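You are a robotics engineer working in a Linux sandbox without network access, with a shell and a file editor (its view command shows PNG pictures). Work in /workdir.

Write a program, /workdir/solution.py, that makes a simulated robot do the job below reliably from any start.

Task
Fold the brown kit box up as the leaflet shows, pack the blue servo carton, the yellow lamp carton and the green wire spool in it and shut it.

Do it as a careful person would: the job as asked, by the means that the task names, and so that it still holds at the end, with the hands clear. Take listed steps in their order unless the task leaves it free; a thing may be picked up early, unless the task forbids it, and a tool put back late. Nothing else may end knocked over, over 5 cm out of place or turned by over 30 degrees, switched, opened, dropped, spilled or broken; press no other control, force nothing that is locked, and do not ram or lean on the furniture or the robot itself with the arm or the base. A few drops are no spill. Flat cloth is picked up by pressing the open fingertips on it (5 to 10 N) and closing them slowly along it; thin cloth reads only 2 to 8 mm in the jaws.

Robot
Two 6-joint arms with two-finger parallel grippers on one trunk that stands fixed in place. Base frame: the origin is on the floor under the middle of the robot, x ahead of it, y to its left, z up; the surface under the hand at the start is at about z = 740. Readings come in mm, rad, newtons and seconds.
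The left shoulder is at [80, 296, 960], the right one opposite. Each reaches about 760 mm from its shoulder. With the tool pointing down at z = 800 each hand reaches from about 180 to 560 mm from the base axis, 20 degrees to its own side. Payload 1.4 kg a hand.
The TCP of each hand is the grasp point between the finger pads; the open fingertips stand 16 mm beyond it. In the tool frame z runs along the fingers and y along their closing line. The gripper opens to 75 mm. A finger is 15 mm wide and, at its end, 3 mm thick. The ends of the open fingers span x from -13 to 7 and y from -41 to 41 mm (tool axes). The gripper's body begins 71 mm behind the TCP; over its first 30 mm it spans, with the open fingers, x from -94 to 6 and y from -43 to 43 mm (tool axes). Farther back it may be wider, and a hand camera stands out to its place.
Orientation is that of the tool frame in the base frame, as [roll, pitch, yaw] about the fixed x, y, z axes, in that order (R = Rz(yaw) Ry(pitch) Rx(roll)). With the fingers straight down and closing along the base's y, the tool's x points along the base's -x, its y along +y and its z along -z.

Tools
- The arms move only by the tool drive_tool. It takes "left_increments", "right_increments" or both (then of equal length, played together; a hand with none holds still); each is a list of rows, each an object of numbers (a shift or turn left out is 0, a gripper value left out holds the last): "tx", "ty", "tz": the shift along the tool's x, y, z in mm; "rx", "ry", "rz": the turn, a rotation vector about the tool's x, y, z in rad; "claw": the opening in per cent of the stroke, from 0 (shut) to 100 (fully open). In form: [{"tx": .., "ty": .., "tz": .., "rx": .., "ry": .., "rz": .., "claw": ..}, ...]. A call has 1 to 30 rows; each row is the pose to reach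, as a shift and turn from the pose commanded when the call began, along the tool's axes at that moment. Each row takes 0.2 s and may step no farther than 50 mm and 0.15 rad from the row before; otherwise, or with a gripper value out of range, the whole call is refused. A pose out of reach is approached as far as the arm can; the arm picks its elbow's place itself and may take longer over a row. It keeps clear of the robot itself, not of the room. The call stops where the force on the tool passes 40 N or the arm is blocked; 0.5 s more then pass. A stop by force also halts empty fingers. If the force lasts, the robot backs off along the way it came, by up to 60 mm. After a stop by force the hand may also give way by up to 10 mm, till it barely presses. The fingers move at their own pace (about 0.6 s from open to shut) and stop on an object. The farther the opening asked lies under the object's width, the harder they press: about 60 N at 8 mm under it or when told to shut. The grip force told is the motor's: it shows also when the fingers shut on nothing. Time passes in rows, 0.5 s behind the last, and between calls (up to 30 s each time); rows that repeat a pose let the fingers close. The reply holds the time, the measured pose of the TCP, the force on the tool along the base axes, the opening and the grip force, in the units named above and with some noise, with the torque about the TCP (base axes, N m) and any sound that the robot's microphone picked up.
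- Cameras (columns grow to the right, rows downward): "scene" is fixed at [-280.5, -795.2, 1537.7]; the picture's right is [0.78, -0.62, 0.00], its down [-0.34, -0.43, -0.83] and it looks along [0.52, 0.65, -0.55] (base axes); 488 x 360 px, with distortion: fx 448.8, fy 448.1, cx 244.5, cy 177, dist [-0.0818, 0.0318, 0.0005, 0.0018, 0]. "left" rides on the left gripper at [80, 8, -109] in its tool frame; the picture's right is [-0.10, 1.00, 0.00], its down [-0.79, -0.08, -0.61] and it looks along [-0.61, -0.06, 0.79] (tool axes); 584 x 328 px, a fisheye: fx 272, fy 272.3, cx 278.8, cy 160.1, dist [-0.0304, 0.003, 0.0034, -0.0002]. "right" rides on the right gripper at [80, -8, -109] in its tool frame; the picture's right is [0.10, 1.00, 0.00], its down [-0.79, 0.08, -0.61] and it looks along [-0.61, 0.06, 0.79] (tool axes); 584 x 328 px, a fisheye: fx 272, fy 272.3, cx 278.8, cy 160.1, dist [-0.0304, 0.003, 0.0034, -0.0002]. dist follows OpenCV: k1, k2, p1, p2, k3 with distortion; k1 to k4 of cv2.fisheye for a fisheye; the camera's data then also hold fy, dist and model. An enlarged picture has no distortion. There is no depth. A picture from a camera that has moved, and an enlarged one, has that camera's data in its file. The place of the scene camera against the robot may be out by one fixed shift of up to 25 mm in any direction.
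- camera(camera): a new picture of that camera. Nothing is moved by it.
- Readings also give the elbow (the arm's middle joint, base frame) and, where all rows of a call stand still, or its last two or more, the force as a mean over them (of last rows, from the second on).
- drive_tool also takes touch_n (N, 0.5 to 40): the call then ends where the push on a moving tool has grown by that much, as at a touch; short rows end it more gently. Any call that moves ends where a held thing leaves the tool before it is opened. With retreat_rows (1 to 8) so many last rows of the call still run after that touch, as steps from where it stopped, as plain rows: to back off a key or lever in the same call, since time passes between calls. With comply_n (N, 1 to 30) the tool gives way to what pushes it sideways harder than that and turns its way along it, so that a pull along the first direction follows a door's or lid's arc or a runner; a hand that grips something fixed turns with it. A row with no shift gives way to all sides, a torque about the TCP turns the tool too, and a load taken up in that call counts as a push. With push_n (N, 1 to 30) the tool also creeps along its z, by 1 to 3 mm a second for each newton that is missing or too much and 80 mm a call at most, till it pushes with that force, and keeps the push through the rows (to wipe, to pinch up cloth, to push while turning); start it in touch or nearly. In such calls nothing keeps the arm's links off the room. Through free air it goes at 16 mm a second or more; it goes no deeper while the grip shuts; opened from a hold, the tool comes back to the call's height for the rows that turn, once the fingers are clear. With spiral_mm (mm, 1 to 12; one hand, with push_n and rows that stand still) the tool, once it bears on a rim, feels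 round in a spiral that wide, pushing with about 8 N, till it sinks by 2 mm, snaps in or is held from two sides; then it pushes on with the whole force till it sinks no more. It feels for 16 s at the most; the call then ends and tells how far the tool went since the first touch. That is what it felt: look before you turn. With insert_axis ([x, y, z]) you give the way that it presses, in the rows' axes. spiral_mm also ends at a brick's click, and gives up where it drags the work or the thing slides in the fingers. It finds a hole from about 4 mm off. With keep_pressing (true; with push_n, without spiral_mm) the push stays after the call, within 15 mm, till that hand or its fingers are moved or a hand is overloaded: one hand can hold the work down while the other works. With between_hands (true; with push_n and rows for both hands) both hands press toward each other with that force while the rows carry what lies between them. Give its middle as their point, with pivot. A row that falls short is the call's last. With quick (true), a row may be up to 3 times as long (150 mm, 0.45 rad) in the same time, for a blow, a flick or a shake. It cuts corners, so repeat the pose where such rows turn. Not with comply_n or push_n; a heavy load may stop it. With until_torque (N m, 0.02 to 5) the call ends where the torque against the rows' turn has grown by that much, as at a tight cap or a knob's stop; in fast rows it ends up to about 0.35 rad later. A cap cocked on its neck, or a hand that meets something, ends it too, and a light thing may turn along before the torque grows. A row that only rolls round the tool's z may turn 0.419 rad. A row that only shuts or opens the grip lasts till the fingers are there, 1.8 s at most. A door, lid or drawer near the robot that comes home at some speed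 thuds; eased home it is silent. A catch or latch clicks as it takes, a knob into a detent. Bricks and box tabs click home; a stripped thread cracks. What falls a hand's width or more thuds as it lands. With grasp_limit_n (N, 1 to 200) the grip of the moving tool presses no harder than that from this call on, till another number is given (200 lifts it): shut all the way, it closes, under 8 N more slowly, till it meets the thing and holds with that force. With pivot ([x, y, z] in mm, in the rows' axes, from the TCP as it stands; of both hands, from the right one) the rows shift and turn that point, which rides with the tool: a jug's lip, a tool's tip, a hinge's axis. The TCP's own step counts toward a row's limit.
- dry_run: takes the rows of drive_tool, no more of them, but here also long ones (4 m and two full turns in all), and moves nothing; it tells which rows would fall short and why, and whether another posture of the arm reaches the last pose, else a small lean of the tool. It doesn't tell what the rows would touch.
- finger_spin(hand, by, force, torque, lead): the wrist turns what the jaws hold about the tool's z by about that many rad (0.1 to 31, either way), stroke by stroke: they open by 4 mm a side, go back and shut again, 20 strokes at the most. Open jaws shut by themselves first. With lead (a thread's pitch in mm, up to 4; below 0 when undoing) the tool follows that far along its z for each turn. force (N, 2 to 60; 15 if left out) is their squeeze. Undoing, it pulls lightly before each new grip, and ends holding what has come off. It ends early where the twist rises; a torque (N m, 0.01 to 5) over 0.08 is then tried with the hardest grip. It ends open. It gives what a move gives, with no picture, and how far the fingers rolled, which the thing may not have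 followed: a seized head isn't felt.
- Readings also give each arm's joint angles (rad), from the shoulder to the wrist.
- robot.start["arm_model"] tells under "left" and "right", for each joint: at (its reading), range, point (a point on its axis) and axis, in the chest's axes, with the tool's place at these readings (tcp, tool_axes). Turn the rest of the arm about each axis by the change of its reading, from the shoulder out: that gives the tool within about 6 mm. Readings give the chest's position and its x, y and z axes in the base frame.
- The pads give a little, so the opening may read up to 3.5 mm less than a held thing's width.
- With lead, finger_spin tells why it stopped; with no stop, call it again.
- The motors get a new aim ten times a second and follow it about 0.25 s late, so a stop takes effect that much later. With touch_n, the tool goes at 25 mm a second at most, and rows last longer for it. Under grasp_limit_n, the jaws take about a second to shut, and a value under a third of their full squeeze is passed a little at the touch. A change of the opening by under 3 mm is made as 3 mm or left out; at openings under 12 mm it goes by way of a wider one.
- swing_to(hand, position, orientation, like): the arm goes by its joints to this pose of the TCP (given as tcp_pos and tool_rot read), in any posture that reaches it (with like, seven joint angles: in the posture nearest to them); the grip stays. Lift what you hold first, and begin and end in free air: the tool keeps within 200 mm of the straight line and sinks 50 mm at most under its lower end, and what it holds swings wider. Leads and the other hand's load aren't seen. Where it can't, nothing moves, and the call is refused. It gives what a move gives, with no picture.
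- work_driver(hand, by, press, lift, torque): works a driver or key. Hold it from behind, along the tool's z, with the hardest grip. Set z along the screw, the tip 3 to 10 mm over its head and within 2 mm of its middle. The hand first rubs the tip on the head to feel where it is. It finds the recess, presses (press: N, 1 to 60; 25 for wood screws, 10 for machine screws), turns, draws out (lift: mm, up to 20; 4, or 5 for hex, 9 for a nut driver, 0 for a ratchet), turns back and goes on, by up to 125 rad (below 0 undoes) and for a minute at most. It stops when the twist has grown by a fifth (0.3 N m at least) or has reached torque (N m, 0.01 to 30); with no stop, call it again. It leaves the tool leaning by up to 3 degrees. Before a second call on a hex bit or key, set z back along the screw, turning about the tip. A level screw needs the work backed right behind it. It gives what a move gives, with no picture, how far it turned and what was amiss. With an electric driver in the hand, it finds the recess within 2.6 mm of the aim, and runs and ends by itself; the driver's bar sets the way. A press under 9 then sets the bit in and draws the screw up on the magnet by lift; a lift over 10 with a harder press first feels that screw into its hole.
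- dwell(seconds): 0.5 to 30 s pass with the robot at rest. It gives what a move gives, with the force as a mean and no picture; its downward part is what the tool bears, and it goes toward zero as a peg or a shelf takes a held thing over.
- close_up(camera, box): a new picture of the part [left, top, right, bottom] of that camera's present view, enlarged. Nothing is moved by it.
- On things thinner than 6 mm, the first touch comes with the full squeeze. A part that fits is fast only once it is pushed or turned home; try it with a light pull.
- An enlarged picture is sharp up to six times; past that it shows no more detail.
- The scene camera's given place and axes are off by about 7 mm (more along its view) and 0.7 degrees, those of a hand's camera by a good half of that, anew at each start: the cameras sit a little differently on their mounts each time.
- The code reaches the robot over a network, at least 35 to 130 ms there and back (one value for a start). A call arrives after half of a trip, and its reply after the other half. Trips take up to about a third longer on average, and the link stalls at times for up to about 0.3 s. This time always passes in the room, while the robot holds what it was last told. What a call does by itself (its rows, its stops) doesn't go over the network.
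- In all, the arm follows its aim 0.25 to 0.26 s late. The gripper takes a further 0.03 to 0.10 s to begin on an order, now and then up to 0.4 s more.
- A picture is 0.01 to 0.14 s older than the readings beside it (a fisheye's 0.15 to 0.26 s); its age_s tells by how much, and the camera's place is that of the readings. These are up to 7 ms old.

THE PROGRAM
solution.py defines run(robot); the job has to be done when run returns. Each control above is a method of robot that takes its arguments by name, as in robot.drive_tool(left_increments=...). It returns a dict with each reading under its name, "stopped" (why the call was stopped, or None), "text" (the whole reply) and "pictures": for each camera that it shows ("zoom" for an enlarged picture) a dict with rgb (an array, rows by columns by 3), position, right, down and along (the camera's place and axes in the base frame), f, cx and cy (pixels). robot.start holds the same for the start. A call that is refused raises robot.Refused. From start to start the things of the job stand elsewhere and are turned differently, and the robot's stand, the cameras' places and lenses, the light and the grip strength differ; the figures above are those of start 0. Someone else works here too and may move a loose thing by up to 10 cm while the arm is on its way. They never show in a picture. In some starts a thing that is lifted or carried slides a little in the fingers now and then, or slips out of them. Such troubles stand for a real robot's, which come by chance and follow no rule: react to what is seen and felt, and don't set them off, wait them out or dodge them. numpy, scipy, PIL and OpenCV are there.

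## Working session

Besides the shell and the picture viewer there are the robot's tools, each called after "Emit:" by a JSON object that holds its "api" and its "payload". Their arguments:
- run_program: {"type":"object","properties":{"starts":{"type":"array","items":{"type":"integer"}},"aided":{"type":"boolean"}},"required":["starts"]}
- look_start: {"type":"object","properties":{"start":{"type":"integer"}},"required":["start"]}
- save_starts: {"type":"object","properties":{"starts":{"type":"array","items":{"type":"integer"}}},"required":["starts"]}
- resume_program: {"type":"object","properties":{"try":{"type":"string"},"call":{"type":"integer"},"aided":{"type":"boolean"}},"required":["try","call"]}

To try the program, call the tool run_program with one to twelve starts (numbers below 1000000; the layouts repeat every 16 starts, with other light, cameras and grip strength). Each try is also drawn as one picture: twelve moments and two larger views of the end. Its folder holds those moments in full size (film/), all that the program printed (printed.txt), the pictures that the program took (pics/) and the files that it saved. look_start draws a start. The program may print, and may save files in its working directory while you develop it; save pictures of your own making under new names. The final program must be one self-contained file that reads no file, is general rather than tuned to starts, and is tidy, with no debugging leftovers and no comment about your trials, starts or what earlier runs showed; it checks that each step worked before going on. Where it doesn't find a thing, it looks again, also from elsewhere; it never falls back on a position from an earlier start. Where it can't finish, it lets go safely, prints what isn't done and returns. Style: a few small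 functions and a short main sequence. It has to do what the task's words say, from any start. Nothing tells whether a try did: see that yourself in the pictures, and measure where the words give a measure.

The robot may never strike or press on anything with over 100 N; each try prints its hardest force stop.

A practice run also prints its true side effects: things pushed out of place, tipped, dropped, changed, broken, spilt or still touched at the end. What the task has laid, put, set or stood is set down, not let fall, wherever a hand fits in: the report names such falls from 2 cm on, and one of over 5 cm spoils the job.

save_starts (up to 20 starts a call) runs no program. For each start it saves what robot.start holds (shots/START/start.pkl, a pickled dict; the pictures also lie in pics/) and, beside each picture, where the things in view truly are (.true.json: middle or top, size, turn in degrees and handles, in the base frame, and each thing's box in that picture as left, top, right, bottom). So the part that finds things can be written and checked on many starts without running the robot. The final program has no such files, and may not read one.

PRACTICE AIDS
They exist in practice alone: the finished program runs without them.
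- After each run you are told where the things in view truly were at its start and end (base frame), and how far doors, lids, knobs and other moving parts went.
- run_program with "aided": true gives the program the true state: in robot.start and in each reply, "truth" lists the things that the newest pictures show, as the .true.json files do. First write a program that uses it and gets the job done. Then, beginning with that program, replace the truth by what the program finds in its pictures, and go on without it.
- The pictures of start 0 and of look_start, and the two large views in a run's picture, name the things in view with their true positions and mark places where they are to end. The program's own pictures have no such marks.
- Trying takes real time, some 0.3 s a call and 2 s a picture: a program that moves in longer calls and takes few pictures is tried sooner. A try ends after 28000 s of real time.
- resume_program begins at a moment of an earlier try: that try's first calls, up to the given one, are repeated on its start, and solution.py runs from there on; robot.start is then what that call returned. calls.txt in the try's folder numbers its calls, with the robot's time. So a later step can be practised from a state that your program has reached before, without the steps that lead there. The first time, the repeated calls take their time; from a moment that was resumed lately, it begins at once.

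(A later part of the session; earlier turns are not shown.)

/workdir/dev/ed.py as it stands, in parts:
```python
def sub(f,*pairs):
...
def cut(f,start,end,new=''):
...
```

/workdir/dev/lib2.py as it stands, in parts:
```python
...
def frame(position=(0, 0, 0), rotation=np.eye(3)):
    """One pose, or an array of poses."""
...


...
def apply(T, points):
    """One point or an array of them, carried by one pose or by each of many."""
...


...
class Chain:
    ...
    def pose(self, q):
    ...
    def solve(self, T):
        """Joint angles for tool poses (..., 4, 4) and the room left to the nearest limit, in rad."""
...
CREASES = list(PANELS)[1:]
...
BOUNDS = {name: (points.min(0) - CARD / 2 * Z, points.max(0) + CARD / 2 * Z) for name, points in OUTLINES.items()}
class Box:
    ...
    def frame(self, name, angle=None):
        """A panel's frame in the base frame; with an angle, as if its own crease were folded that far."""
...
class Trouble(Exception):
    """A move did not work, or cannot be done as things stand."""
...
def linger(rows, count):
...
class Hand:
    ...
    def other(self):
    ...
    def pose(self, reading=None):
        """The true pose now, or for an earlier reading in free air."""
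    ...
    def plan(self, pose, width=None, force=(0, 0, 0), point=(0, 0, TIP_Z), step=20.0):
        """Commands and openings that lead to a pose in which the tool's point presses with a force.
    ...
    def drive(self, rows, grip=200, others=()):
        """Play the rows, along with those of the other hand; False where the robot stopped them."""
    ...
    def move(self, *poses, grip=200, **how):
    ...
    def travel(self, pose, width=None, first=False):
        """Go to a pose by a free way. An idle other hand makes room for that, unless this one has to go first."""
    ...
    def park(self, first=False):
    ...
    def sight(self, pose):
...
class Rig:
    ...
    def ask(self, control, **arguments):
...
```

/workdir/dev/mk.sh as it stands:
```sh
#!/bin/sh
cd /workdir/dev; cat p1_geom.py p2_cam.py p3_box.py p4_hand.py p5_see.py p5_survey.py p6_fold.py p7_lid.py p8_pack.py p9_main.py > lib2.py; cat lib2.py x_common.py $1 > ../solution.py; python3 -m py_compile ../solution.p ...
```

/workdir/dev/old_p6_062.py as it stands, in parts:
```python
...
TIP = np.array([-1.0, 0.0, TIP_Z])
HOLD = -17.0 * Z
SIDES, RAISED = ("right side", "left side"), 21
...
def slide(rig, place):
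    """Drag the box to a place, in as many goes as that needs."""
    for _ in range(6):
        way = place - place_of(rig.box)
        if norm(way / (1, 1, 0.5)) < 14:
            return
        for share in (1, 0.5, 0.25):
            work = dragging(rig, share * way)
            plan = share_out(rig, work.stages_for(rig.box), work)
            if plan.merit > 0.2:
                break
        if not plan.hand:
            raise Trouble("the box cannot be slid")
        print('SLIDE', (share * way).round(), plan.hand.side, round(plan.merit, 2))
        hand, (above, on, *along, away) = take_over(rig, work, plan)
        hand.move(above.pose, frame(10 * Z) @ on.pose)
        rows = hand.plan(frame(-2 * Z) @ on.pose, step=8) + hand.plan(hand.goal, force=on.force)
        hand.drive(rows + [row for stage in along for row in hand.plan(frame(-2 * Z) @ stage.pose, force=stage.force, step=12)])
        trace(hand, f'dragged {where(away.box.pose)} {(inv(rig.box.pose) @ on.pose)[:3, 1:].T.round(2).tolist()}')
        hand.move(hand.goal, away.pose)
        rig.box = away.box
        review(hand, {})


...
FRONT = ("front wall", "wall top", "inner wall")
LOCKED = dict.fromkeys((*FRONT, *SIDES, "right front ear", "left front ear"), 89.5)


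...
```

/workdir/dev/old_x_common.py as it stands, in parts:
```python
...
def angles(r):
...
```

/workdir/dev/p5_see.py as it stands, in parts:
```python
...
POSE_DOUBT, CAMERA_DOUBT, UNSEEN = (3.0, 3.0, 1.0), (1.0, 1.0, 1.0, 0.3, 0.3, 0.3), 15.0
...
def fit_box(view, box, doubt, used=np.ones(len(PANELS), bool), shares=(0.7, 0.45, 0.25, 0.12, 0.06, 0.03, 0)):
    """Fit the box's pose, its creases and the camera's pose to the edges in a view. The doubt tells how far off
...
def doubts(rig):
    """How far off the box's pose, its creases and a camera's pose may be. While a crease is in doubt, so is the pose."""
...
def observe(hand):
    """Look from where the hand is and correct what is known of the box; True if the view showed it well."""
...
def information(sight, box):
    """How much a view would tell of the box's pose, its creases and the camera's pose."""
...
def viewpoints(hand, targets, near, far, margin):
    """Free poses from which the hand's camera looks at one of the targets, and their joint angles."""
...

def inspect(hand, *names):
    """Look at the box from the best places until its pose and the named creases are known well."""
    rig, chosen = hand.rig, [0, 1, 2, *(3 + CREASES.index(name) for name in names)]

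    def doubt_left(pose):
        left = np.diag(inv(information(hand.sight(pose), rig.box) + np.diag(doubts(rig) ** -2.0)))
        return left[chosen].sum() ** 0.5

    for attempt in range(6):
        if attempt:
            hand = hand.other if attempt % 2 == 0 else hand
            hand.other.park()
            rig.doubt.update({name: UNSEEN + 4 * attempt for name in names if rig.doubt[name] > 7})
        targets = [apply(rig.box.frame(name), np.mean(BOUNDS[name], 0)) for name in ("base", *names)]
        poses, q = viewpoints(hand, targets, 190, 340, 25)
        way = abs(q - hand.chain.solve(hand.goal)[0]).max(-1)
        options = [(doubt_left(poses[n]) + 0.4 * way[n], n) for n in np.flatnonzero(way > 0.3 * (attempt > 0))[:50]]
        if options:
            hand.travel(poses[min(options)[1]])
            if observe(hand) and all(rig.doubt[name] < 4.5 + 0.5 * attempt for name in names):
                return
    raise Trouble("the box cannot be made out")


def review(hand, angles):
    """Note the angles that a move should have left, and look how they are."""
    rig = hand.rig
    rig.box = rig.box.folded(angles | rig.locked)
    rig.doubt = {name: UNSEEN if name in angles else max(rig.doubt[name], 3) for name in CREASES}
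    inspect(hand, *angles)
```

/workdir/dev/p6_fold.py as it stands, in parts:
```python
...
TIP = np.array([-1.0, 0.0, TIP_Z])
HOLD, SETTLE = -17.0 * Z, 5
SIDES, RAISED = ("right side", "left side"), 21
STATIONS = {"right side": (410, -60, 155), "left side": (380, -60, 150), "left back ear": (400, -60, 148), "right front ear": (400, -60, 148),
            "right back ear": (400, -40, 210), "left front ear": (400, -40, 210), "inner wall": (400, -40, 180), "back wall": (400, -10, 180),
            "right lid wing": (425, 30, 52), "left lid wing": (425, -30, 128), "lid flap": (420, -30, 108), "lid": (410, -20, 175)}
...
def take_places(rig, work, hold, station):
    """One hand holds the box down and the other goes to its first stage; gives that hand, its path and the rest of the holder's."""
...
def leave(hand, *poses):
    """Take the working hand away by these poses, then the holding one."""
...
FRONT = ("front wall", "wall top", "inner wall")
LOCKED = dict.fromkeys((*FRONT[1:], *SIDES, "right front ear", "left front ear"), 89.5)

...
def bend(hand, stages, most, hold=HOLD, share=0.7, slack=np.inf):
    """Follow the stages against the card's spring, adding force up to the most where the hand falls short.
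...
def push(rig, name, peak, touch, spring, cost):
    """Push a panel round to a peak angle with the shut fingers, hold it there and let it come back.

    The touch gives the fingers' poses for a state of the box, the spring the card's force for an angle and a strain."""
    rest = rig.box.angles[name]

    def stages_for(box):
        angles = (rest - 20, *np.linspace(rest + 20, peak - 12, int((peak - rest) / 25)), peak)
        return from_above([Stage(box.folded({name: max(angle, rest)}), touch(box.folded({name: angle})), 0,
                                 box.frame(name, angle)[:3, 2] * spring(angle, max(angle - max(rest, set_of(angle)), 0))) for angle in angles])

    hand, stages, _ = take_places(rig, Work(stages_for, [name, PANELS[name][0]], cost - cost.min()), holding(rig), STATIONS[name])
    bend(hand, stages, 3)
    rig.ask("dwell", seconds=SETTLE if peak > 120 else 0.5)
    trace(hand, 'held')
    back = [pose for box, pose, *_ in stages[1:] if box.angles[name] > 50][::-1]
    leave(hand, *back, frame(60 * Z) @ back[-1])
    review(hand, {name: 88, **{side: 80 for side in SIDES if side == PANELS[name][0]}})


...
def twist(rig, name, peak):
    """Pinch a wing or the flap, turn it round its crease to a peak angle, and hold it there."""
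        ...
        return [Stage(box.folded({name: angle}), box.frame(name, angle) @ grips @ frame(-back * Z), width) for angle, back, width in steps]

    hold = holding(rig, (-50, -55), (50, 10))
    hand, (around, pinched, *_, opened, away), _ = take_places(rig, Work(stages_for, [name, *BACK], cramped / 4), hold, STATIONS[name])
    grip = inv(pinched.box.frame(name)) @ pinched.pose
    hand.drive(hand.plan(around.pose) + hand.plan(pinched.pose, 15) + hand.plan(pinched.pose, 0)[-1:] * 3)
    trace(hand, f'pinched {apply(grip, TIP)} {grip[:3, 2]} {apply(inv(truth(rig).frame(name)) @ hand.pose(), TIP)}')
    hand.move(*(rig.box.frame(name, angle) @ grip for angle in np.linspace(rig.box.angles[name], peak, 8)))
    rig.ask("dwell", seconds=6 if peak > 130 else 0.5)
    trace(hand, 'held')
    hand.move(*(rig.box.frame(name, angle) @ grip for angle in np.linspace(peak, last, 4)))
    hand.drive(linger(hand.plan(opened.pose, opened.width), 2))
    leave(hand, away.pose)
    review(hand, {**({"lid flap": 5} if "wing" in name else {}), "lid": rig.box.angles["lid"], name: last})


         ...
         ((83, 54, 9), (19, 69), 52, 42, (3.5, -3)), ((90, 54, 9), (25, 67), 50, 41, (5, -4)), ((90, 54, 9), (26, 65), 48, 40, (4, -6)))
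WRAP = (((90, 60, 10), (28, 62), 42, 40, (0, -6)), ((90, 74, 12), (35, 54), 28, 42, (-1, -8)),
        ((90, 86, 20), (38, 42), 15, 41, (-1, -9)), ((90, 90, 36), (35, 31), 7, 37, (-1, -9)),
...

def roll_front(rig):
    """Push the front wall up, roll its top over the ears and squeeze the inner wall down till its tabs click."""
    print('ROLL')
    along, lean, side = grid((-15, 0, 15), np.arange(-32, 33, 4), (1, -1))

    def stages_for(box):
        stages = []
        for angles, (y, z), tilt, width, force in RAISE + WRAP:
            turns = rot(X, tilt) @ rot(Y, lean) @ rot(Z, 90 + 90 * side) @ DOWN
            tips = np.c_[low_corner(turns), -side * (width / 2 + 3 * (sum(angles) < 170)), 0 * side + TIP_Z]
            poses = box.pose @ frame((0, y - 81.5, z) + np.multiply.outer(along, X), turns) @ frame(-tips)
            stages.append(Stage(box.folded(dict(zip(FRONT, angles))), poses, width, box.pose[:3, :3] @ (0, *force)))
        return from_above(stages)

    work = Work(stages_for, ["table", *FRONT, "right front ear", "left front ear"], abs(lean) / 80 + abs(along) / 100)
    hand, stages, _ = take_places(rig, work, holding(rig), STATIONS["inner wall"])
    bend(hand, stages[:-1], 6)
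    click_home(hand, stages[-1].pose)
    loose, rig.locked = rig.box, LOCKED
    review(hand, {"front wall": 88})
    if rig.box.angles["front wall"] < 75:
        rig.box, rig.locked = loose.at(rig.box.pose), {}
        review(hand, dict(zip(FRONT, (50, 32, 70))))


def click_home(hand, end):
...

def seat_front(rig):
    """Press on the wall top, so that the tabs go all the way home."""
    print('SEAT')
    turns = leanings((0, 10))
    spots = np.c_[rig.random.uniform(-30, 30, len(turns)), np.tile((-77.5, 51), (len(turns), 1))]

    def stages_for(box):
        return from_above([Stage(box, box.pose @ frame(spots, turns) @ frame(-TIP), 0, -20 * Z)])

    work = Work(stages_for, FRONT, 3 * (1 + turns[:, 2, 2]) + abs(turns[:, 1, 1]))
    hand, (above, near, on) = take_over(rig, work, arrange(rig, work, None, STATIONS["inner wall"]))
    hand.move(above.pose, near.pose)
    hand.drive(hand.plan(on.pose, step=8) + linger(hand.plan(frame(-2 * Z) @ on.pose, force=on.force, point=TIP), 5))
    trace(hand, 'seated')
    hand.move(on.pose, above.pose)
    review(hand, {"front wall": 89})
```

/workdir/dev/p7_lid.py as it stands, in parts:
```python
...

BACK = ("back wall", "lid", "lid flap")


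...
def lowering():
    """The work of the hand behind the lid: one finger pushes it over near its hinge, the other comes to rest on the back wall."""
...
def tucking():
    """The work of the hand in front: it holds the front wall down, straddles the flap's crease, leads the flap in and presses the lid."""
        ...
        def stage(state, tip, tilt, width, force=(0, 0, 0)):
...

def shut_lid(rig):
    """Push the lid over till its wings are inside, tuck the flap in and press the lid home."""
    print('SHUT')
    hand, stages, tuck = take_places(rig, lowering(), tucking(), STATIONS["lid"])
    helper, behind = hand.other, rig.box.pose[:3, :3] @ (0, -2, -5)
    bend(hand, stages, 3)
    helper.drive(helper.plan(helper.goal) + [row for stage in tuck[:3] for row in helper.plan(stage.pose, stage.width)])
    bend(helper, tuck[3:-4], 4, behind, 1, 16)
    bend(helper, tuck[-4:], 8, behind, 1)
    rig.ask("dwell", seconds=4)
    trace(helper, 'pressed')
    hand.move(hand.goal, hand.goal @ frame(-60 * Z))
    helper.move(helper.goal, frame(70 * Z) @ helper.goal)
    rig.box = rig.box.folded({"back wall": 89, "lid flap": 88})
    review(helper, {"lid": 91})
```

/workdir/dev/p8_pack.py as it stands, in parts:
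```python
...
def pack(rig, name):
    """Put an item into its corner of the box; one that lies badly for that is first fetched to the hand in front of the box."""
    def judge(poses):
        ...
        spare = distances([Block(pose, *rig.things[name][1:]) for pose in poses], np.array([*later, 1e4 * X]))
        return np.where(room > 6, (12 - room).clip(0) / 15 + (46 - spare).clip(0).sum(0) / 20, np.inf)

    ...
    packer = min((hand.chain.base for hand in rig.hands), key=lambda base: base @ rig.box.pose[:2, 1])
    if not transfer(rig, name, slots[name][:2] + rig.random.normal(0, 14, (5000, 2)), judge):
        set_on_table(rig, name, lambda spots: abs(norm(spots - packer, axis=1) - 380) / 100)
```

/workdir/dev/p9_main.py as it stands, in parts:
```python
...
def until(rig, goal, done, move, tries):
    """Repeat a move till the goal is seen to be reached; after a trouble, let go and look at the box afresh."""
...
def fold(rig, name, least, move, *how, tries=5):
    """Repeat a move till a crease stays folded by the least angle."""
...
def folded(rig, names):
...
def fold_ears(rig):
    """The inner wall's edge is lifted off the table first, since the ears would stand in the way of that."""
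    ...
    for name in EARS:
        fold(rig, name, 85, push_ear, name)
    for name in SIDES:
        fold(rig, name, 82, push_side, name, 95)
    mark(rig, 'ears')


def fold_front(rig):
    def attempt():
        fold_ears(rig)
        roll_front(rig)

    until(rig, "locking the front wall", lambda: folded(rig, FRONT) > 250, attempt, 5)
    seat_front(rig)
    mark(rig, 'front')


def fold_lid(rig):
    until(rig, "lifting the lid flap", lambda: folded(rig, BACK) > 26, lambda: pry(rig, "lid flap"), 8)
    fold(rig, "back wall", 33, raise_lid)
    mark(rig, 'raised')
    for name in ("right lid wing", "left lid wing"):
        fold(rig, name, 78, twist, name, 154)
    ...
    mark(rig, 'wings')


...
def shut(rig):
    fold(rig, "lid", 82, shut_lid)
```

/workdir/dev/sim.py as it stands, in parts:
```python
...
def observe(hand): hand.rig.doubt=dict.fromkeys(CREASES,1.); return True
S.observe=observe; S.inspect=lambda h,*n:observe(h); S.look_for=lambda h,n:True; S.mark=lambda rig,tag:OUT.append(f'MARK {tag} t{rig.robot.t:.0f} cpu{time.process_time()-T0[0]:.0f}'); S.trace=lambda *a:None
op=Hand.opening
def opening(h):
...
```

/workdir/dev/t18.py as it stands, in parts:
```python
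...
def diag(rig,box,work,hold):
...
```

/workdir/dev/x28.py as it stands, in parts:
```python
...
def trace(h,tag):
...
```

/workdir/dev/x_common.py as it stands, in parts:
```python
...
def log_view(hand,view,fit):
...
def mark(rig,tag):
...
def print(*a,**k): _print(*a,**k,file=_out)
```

```bash
cd /workdir/dev; python3 - <<'E'
from ed import *
cut('p6_fold.py','WRAP = (((90, 60','def roll_front','''WRAP = (((88, 60, 14), (24, 62), 42, 40, (-0.5, -6)), ((87, 92, 17), (25, 46), 31, 39, (-1, -8)),
        ((88, 98, 26), (31, 36), 17, 39, (-1, -9)), ((89, 98, 36), (33, 29), 8, 36, (-1, -9)),
        ((89, 98, 48), (30, 23), 3, 32, (0, -9)), ((89, 95, 64), (23, 17), 0, 25, (0, -9)),
        ((90, 82, 83), (16, 14), 0, 17, (0, -6)), ((90, 80, 100), (3, 12), 0, 0, (0, -3)))


''')
cut('p6_fold.py','    click_home(hand, stages[-1].pose)','def seat_front','''    end = stages[-1].pose
    for lower in range(4):
        hand.drive(linger(hand.plan(frame(-lower * Z) @ end, 0), 8))
        trace(hand, f'squeezed')
        if hand.opening() < 11:
            break
        hand.drive(linger(hand.plan(frame(-(lower + 1) * Z) @ end, hand.opening() + 12), 3))
    for grip, down in ((13, 18), (10, 20), (8, 18), (6, 12)):
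        if not rig.clicks:
            hand.drive(linger(hand.plan(end, 0, -down * Z, TIP), 10), grip)
            trace(hand, f'eased {grip}')
    hand.drive(linger(hand.plan(end, 30), 2))
    leave(hand, frame(90 * Z) @ end)
    rig.locked, rig.box = {}, rig.box.folded(SPRUNG)
    if tell_apart(hand, LOCKED, SPRUNG) is LOCKED:
        rig.locked = LOCKED
    else:
        rig.clicks = 0
    review(hand, {})


''')
sub('p6_fold.py',("""LOCKED = dict.fromkeys((*FRONT[1:], *SIDES, "right front ear", "left front ear"), 89.5)""",
"""LOCKED = dict.fromkeys((*FRONT, *SIDES, "right front ear", "left front ear"), 89.5)
SPRUNG = {**dict.fromkeys(LOCKED, 86), **dict(zip(FRONT, (52, 45, 62)))}"""),
("""    review(hand, {"front wall": 89})""","""    review(hand, {})"""),
('seconds=SETTLE if','seconds=6 if'),("HOLD, SETTLE = -17.0 * Z, 5","HOLD = -17.0 * Z"),
("    for name in SIDES:\n        rig.doubt","") if 0 else ("def seat_front","def seat_front"))
cut('p5_see.py','def inspect(hand','def review(','''def face(hand, names, elsewhere):
    """Go where the box's pose and the named creases show best, if wanted away from where the hand is."""
    rig, chosen = hand.rig, [0, 1, 2, *(3 + CREASES.index(name) for name in names)]

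    def doubt_left(pose):
        left = np.diag(inv(information(hand.sight(pose), rig.box) + np.diag(doubts(rig) ** -2.0)))
        return left[chosen].sum() ** 0.5

    poses, q = viewpoints(hand, [apply(rig.box.frame(name), np.mean(BOUNDS[name], 0)) for name in ("base", *names)], 190, 340, 25)
    way = abs(q - hand.chain.solve(hand.goal)[0]).max(-1)
    options = [(doubt_left(poses[n]) + 0.4 * way[n], n) for n in np.flatnonzero(way > 0.3 * elsewhere)[:50]]
    if options:
        hand.travel(poses[min(options)[1]])


def inspect(hand, *names):
    """Look at the box from the best places until its pose and the named creases are known well."""
    rig = hand.rig
    for attempt in range(6):
        if attempt:
            hand = hand.other if attempt % 2 == 0 else hand
            hand.other.park()
            rig.doubt.update({name: UNSEEN + 4 * attempt for name in names if rig.doubt[name] > 7})
        face(hand, names, attempt > 0)
        if observe(hand) and all(rig.doubt[name] < 4.5 + 0.5 * attempt for name in names):
            return
    raise Trouble("the box cannot be made out")


def tell_apart(hand, *states):
    """Which of these sets of angles the box shows best, looking from several places if that is not plain."""
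    rig, merits = hand.rig, np.zeros(len(states))
    rig.doubt = {name: 6 if name in states[0] else 3 for name in CREASES}
    for attempt in range(4):
        face(hand, [*states[0]][:3], attempt > 0)
        view = hand.view()
        fits = [fit_box(view, rig.box.folded(state), doubts(rig) * np.r_[3, 3, 3, np.ones(len(CREASES) + 6)]) for state in states]
        log_view(hand, view, max(fits, key=lambda fit: fit.merit))
        merits += [fit.merit for fit in fits]
        print('  apart', merits)
        if merits.max() - np.sort(merits)[-2] > 40:
            break
    rig.box = fits[merits.argmax()].box
    return states[merits.argmax()]


''')
cut('p7_lid.py','def shut_lid',None,'''def shut_lid(rig):
    """Push the lid over till its wings are inside, tuck the flap in and press the lid home; False if the wings caught on the sides."""
    print('SHUT')
    hand, stages, tuck = take_places(rig, lowering(), tucking(), STATIONS["lid"])
    helper, behind = hand.other, rig.box.pose[:3, :3] @ (0, -2, -5)
    bend(hand, stages, 3)
    helper.drive(helper.plan(helper.goal) + [row for stage in tuck[:2] for row in helper.plan(stage.pose, stage.width)])
    rig.box, rig.doubt["lid"] = rig.box.folded({"back wall": 89, "lid": 50}), UNSEEN
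    observe(helper)
    entered = rig.box.angles["lid"] > 45
    if entered:
        helper.move(tuck[2].pose, width=tuck[2].width)
        bend(helper, tuck[3:-4], 4, behind, 1, 16)
        bend(helper, tuck[-4:], 8, behind, 1)
        rig.ask("dwell", seconds=4)
        trace(helper, 'pressed')
    hand.move(hand.goal, hand.goal @ frame(-60 * Z))
    helper.move(helper.goal, frame(70 * Z) @ helper.goal)
    state = tell_apart(helper, SHUT, {"back wall": 88, "lid": 72, "lid flap": 60}, {"back wall": 50, "lid": 40, "lid flap": 60})
    if state is not SHUT:
        review(helper, state)
    return entered
''')
sub('p7_lid.py',('''BACK = ("back wall", "lid", "lid flap")
''','''BACK, WINGS = ("back wall", "lid", "lid flap"), ("right lid wing", "left lid wing")
SHUT = dict.fromkeys(BACK, 90)
'''))
cut('p9_main.py','def fold_front','def fold_lid','''def fold_front(rig):
    def attempt():
        fold_ears(rig)
        roll_front(rig)
        if rig.locked:
            seat_front(rig)

    until(rig, "locking the front wall", lambda: rig.locked and rig.clicks, attempt, 6)
    mark(rig, 'front')


''')
sub('p9_main.py',('''    for name in ("right lid wing", "left lid wing"):''','''    for name in WINGS:'''),
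('''    fold(rig, "lid", 82, shut_lid)
''','''    def attempt():
        if not shut_lid(rig):
            for name in WINGS:
                twist(rig, name, 158)

    until(rig, "shutting the lid", lambda: rig.box.angles["lid"] > 84, attempt, 5)
'''))
sub('p8_pack.py',(".clip(0).sum(0) / 20",".clip(0).sum(0) / 8"),("rig.random.normal(0, 14, (5000, 2))","rig.random.normal(0, 17, (6000, 2))"))
sub('sim.py',("S.observe=observe;","S.tell_apart=lambda h,*s:(setattr(h.rig,'box',h.rig.box.folded(s[0])),setattr(h.rig,'clicks',2),s[0])[2]\nS.observe=observe;"))
E
./mk.sh x24.py; export OMP_NUM_THREADS=1; (python3 sim.py 5 8 12 1 > o1.txt 2>&1 &) ; timeout 500 python3 sim.py 0 2; cat o1.txt
```

```text
0  PRrs:0.7r PRrs:0.7r PRrs:0.7r TUrs:0.0r PUrs:0.9l PRls:0.6r PRls:0.6r PRls:0.6r TUls:X>[377,-60,147]~:-0.5r PUls:0.6r PRiw:0.8l PRiw:0.8l PRiw:0.8l PUlbe:0.1r PUrfe:0.9l PUrbe:X>[394,-66,193]~:0.5r PUlfe:0.3l PUrs:0.1r PUls:-0.2r RO:0.6l SE:0.9r PRlf:1.0r PRlf:1.0r PRlf:1.0r RAL:-0.1r TWrlw:X>[425,30,52]~~~:-0.4l TWllw:X>[425,-30,128]~~:0.0r TWlf:0.3l:X>[410,-20,175]~:0.8r Tb-1.3 Ty0.22 Tg-0.61 SH:0.8r MARK end t839 cpu107
2  PRrs:0.6r PRrs:0.6r PRrs:0.6r TUrs:-0.2l PUrs:-0.4r>[425,-84,162]~:0.7l PRls:0.7r PRls:0.7r PRls:0.7r TUls:X>[389,-79,142]~:-0.2r PUls:0.5r PRiw:0.8l PRiw:0.8l PRiw:0.8l PUlbe:0.2r PUrfe:0.8l PUrbe:X>[396,-66,190]~:0.5r PUlfe:-0.0l PUrs:0.3r PUls:-0.3r RO:-0.0l SE:1.0l PRlf:1.0r PRlf:1.0r PRlf:1.0r RAL:-0.1r TWrlw:X>[409,-2,58]~~:-0.2l TWllw:X>[425,-30,128]~~:0.2r TWlf:0.1l:X>[410,-20,175]~:0.8r Tb-0.66 Ty0.21 Tg0.95 SH:0.8r MARK end t823 cpu69
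5  PRrs:0.9r PRrs:0.9r PRrs:0.9r TUrs:X>[381,-53,168] !TROUBLE the box cannot be slid! TUrs:X>[392,-64,169] !TROUBLE the box cannot be slid! TUrs:X>[392,-58,169] !TROUBLE the box cannot be slid! TUrs:X>[396,-72,171] !TROUBLE the box cannot be slid! !FAIL folding the right side (the box cannot be slid)! MARK end t36 cpu4
8  PRrs:0.9r PRrs:0.9r PRrs:0.9r TUrs:X>[381,-53,168] !TROUBLE the box cannot be slid! TUrs:X>[323,-19,87] !TROUBLE the box cannot be slid! TUrs:X>[333,-113,107] !TROUBLE the box cannot be slid! TUrs:X>[389,-64,172] !TROUBLE the box cannot be slid! !FAIL folding the right side (the box cannot be slid)! MARK end t35 cpu5
12  PRrs:0.6l PRrs:0.6l PRrs:0.6l TUrs:X>[358,-156,143] !TROUBLE the box cannot be slid! TUrs:X>[316,-250,105] !TROUBLE the box cannot be slid! TUrs:X>[376,-145,165] !TROUBLE the box cannot be slid! TUrs:X>[343,-489,191] !TROUBLE the box cannot be slid! !FAIL folding the right side (the box cannot be slid)! MARK end t40 cpu5
Traceback (most recent call last):
  File "/workdir/dev/sim.py", line 37, in <module>
    for step in (fold_sides,fold_front,fold_lid,fill,shut): step(rig); ims.append(drig(rig,i))
                                                            ~~~~^^^^^
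  File "/workdir/solution.py", line 1946, in fill
    until(rig, f"packing the {name}", lambda: packed(rig, name), lambda: pack(rig, name), 7)
    ~~~~~^^^^^^^^^^^^^^^^^^^^^^^^^^^^^^^^^^^^^^^^^^^^^^^^^^^^^^^^^^^^^^^^^^^^^^^^^^^^^^^^^^^
  File "/workdir/solution.py", line 1881, in until
    move()
    ~~~~^^
  File "/workdir/solution.py", line 1946, in <lambda>
    until(rig, f"packing the {name}", lambda: packed(rig, name), lambda: pack(rig, name), 7)
                                                                         ~~~~^^^^^^^^^^^
  File "/workdir/solution.py", line 1865, in pack
    if not transfer(rig, name, slots[name][:2] + rig.random.normal(0, 17, (6000, 2)), judge):
           ~~~~~~~~^^^^^^^^^^^^^^^^^^^^^^^^^^^^^^^^^^^^^^^^^^^^^^^^^^^^^^^^^^^^^^^^^^^^^^^^^
  File "/workdir/solution.py", line 1818, in transfer
    hand.travel(frame(70 * Z) @ planned @ grasp, 75)
    ~~~~~~~~~~~^^^^^^^^^^^^^^^^^^^^^^^^^^^^^^^^^^^^^
  File "/workdir/solution.py", line 577, in travel
    elif way and self.move(*way, width=width, step=step):
                 ~~~~~~~~~^^^^^^^^^^^^^^^^^^^^^^^^^^^^^^
  File "/workdir/solution.py", line 515, in move
    return self.drive([row for pose in poses for row in self.plan(pose, **how)], grip)
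           ~~~~~~~~~~^^^^^^^^^^^^^^^^^^^^^^^^^^^^^^^^^^^^^^^^^^^^^^^^^^^^^^^^^^^^^^^^^
  File "/workdir/solution.py", line 499, in drive
    self.rig.ask("drive_tool", **call, grasp_limit_n=grip)
    ~~~~~~~~~~~~^^^^^^^^^^^^^^^^^^^^^^^^^^^^^^^^^^^^^^^^^^
  File "/workdir/solution.py", line 614, in ask
    self.reply = getattr(self.robot, control)(**arguments)
                 ~~~~~~~~~~~~~~~~~~~~~~~~~~~~^^^^^^^^^^^^^
  File "/workdir/dev/fake.py", line 22, in drive_tool
    assert np.linalg.norm(d[:3])<=50 and np.linalg.norm(d[3:])<=.15,d
           ^^^^^^^^^^^^^^^^^^^^^^^^^^^^^^^^^^^^^^^^^^^^^^^^^^^^^^^^
AssertionError: [32.7 36.5 10.7 -0.1  0.1  0. ]
1  PRrs:0.4r PRrs:0.4r PRrs:0.4r TUrs:-0.4r>[410,-60,155] !TROUBLE the box cannot be slid! TUrs:-0.2r PUrs:0.5l PRls:-0.2r PRls:-0.2r PRls:-0.2r TUls:X>[421,-76,136]~:-0.2r PUls:0.4r PRiw:0.7l PRiw:0.7l PRiw:0.7l PUlbe:0.1r PUrfe:0.9l PUrbe:-1.3r>[414,-43,197]~:0.8r PUlfe:0.2l PUrs:0.4r PUls:-0.4l>[401,-91,156]~:0.3r RO:0.3l SE:0.9r PRlf:0.9r PRlf:0.9r PRlf:0.9r RAL:X>[404,-6,180]~:0.5r TWrlw:X>[452,59,50]~~:-0.5l TWllw:X>[431,-35,133]~~:0.2r TWlf:X>[444,-50,114]~:0.6l:X>[410,-20,175]~:0.8r Tb-0.79 Ty-1.55 Tg-0.83 MARK end t817 cpu131
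```

```bash
cd /workdir/dev; wc -l p*.py x_common.py x24.py; cat mk.sh; cat x24.py; cat x_common.py
```

```text
   191 p1_geom.py
   107 p2_cam.py
    78 p3_box.py
   243 p4_hand.py
   343 p5_see.py
   187 p5_survey.py
   493 p6_fold.py
   107 p7_lid.py
   117 p8_pack.py
    90 p9_main.py
    71 x_common.py
     5 x24.py
  2032 total
#!/bin/sh
cd /workdir/dev; cat p1_geom.py p2_cam.py p3_box.py p4_hand.py p5_see.py p5_survey.py p6_fold.py p7_lid.py p8_pack.py p9_main.py > lib2.py; cat lib2.py x_common.py $1 > ../solution.py; python3 -m py_compile ../solution.py
def main(robot):
    rig=new_rig(robot); survey(rig); print('edge',where(rig.edge)); mark(rig,'surveyed')
    for step in (fold_sides,fold_front,fold_lid,fill,shut): step(rig)
    for hand in rig.hands: hand.park()
    print('DONE',show(truth(rig)))

import pickle, time, os
np.set_printoptions(precision=1,suppress=True,linewidth=200)
LOG=[]; TRUE={}; TRACE=[]
def truth(rig):
    r=rig.reply
    for t in r.get('truth',[]):
        n=t['name'][14:] or 'base'
        if t['name'].startswith('brown kit box') and n in PANELS:
            if 'moves' in t: TRUE[n]=t['now']
            if n=='base': TRUE['pose']=frame([t['centre'][0],t['centre'][1],740],rot(Z,t['yaw']))
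        elif t['name'] in ITEMS and 'centre' in t: TRUE[t['name']]=(t['centre'],t['yaw'],t['tilt'])
    if 'pose' not in TRUE: return rig.box
    b=Box(TRUE['pose'],{k:v for k,v in TRUE.items() if k in PANELS})
    pts=[(apply(inv(b.pose)@b.frame(n),(BOUNDS[n][0]+BOUNDS[n][1])/2),t['centre']) for t in r.get('truth',[]) for n in [t['name'][14:]] if t['name'].startswith('brown kit box') and n in ('lid','lid flap','inner wall','front wall','back wall') and 'centre' in t]
    num=den=0
    for p,c in pts:
        d=apply(inv(b.pose),c); num+=p[0]*d[1]-p[1]*d[0]; den+=p[:2]@p[:2]
    b.pose=b.pose@frame(rotation=rot(Z,np.degrees(num/(den+100**2))))
    return b
SHORT={''.join(w[0] for w in k.split()):k for k in PANELS}
def show(b): return ' '.join(f'{s}{b.angles[k]:.0f}' for s,k in SHORT.items() if abs(b.angles[k])>2.5)
def where(T): return '(%.0f,%.0f,%.0f)'%(*T[:2,3],yaw_of(T)%360)
def rig_axes(h): return h.rig.box.pose[:3,:3]
def differ(a,b,least=2.5): return ' '.join(f'{s}{a.angles[k]:.0f}' for s,k in SHORT.items() if abs(a.angles[k]-b.angles[k])>least)
def trace(h,tag):
    r=h.rig.reply
    if 'truth' in r: print('     .',tag,f"w{h.opening():.0f}"*(h.opening()>1),(r['stopped'] or '')[:30],differ(truth(h.rig),h.rig.box))
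def log_view(hand,view,fit):
    rig=hand.rig; t=truth(rig); pic=dict(view.picture); pic['rgb']=cv2.imencode('.jpg',pic['rgb'],[1,97])[1]
    LOG.append(dict(side=hand.side,pic=pic,pose=hand.pose(),reading=hand.reading(),mount=hand.mount,grey=hand.grey,true=(t.pose,t.angles),prior=(rig.box.pose,rig.box.angles),doubt=dict(rig.doubt),clock=rig.reply['clock'],
        fit=fit and (fit.box.pose,fit.box.angles,fit.camera),balls=[h.chain.balls(h.pose(),h.opening()) for h in rig.hands]))
    bad=fit and fit.misses>1.5*fit.matches+4
    if fit: print(f'    see{len(LOG)-1} {hand.side[0]} t{rig.reply["clock"]:.0f} {sum(fit.matches)}/{sum(fit.misses)}',where(fit.box.pose),differ(fit.box,rig.box),'| true',where(t.pose),differ(t,fit.box,3.5),'| amiss'*any(bad),*[s for s,b in zip(SHORT,bad) if b])
    else: print(f'    see{len(LOG)-1} nothing')
def save_state(rig,name='state.pkl'):
    d={k:v for k,v in rig.__dict__.items() if k not in('robot','hands','box','reply')}; d['things']={k:tuple(v) for k,v in rig.things.items()}
    pickle.dump(([{k:v for k,v in h.__dict__.items() if k not in('rig','chain','nominal')} for h in rig.hands],(rig.box.pose,rig.box.angles),[h.chain.__dict__ for h in rig.hands],d,TRUE),open(name,'wb'))
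def mark(rig,tag):
    rig.ask('dwell',seconds=.55); save_state(rig,tag+'.pkl'); print('MARK',tag,round(rig.reply['clock'],1),where(rig.box.pose),show(rig.box))
def load_state(robot,path):
    ds,B,cs,d,T=pickle.load(open('/workdir/runs/'+path,'rb')); rig=Rig.__new__(Rig); rig.robot=robot; rig.hands=[]
    rig.reply=robot.dwell(seconds=.5)
    for e,c in zip(ds,cs):
        h=Hand.__new__(Hand); h.__dict__.update(e); h.rig=rig; h.chain=Chain.__new__(Chain); h.chain.__dict__.update(c); h.nominal=copy(h.chain); h.nominal.offsets=np.zeros(6); h.nominal.stand=np.eye(4); rig.hands.append(h)
    rig.locked={}; rig.__dict__.update(d); TRUE.update(T); rig.box=Box(*B); rig.things={k:Block(*v) for k,v in rig.things.items()}
    RIG[:]=[rig]; return rig
RIG=[]
def new_rig(robot):
    RIG[:]=[Rig(robot)]; return RIG[0]
def run(robot):
    try: main(Spy(robot))
    except Trouble as e: print('TROUBLE',e)
    finally:
        pickle.dump(LOG,open('log.pkl','wb'))
        if RIG: mark(RIG[0],'end')
class Spy:
    """prints what the robot says beyond its readings"""
    def __init__(s,robot): s.r=robot; s.start=robot.start; s.Refused=robot.Refused
    def __getattr__(s,name):
        f=getattr(s.r,name)
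        def g(**k):
            r=f(**k)
            if name in('drive_tool','swing_to'):
                odd=[l for l in r['text'].split('\n') if l.strip() and not l.startswith(('clock','left_','right_','chest','truth','stops so far')) and 'joints allow' not in l]
                if odd: print('  SAYS',r['clock'],' | '.join(odd)[:200])
            return r
        return g
_out=open('dev.txt','w',buffering=1) if '/workdir/dev' not in os.getcwd() else None
_print=print
def print(*a,**k): _print(*a,**k,file=_out)
```

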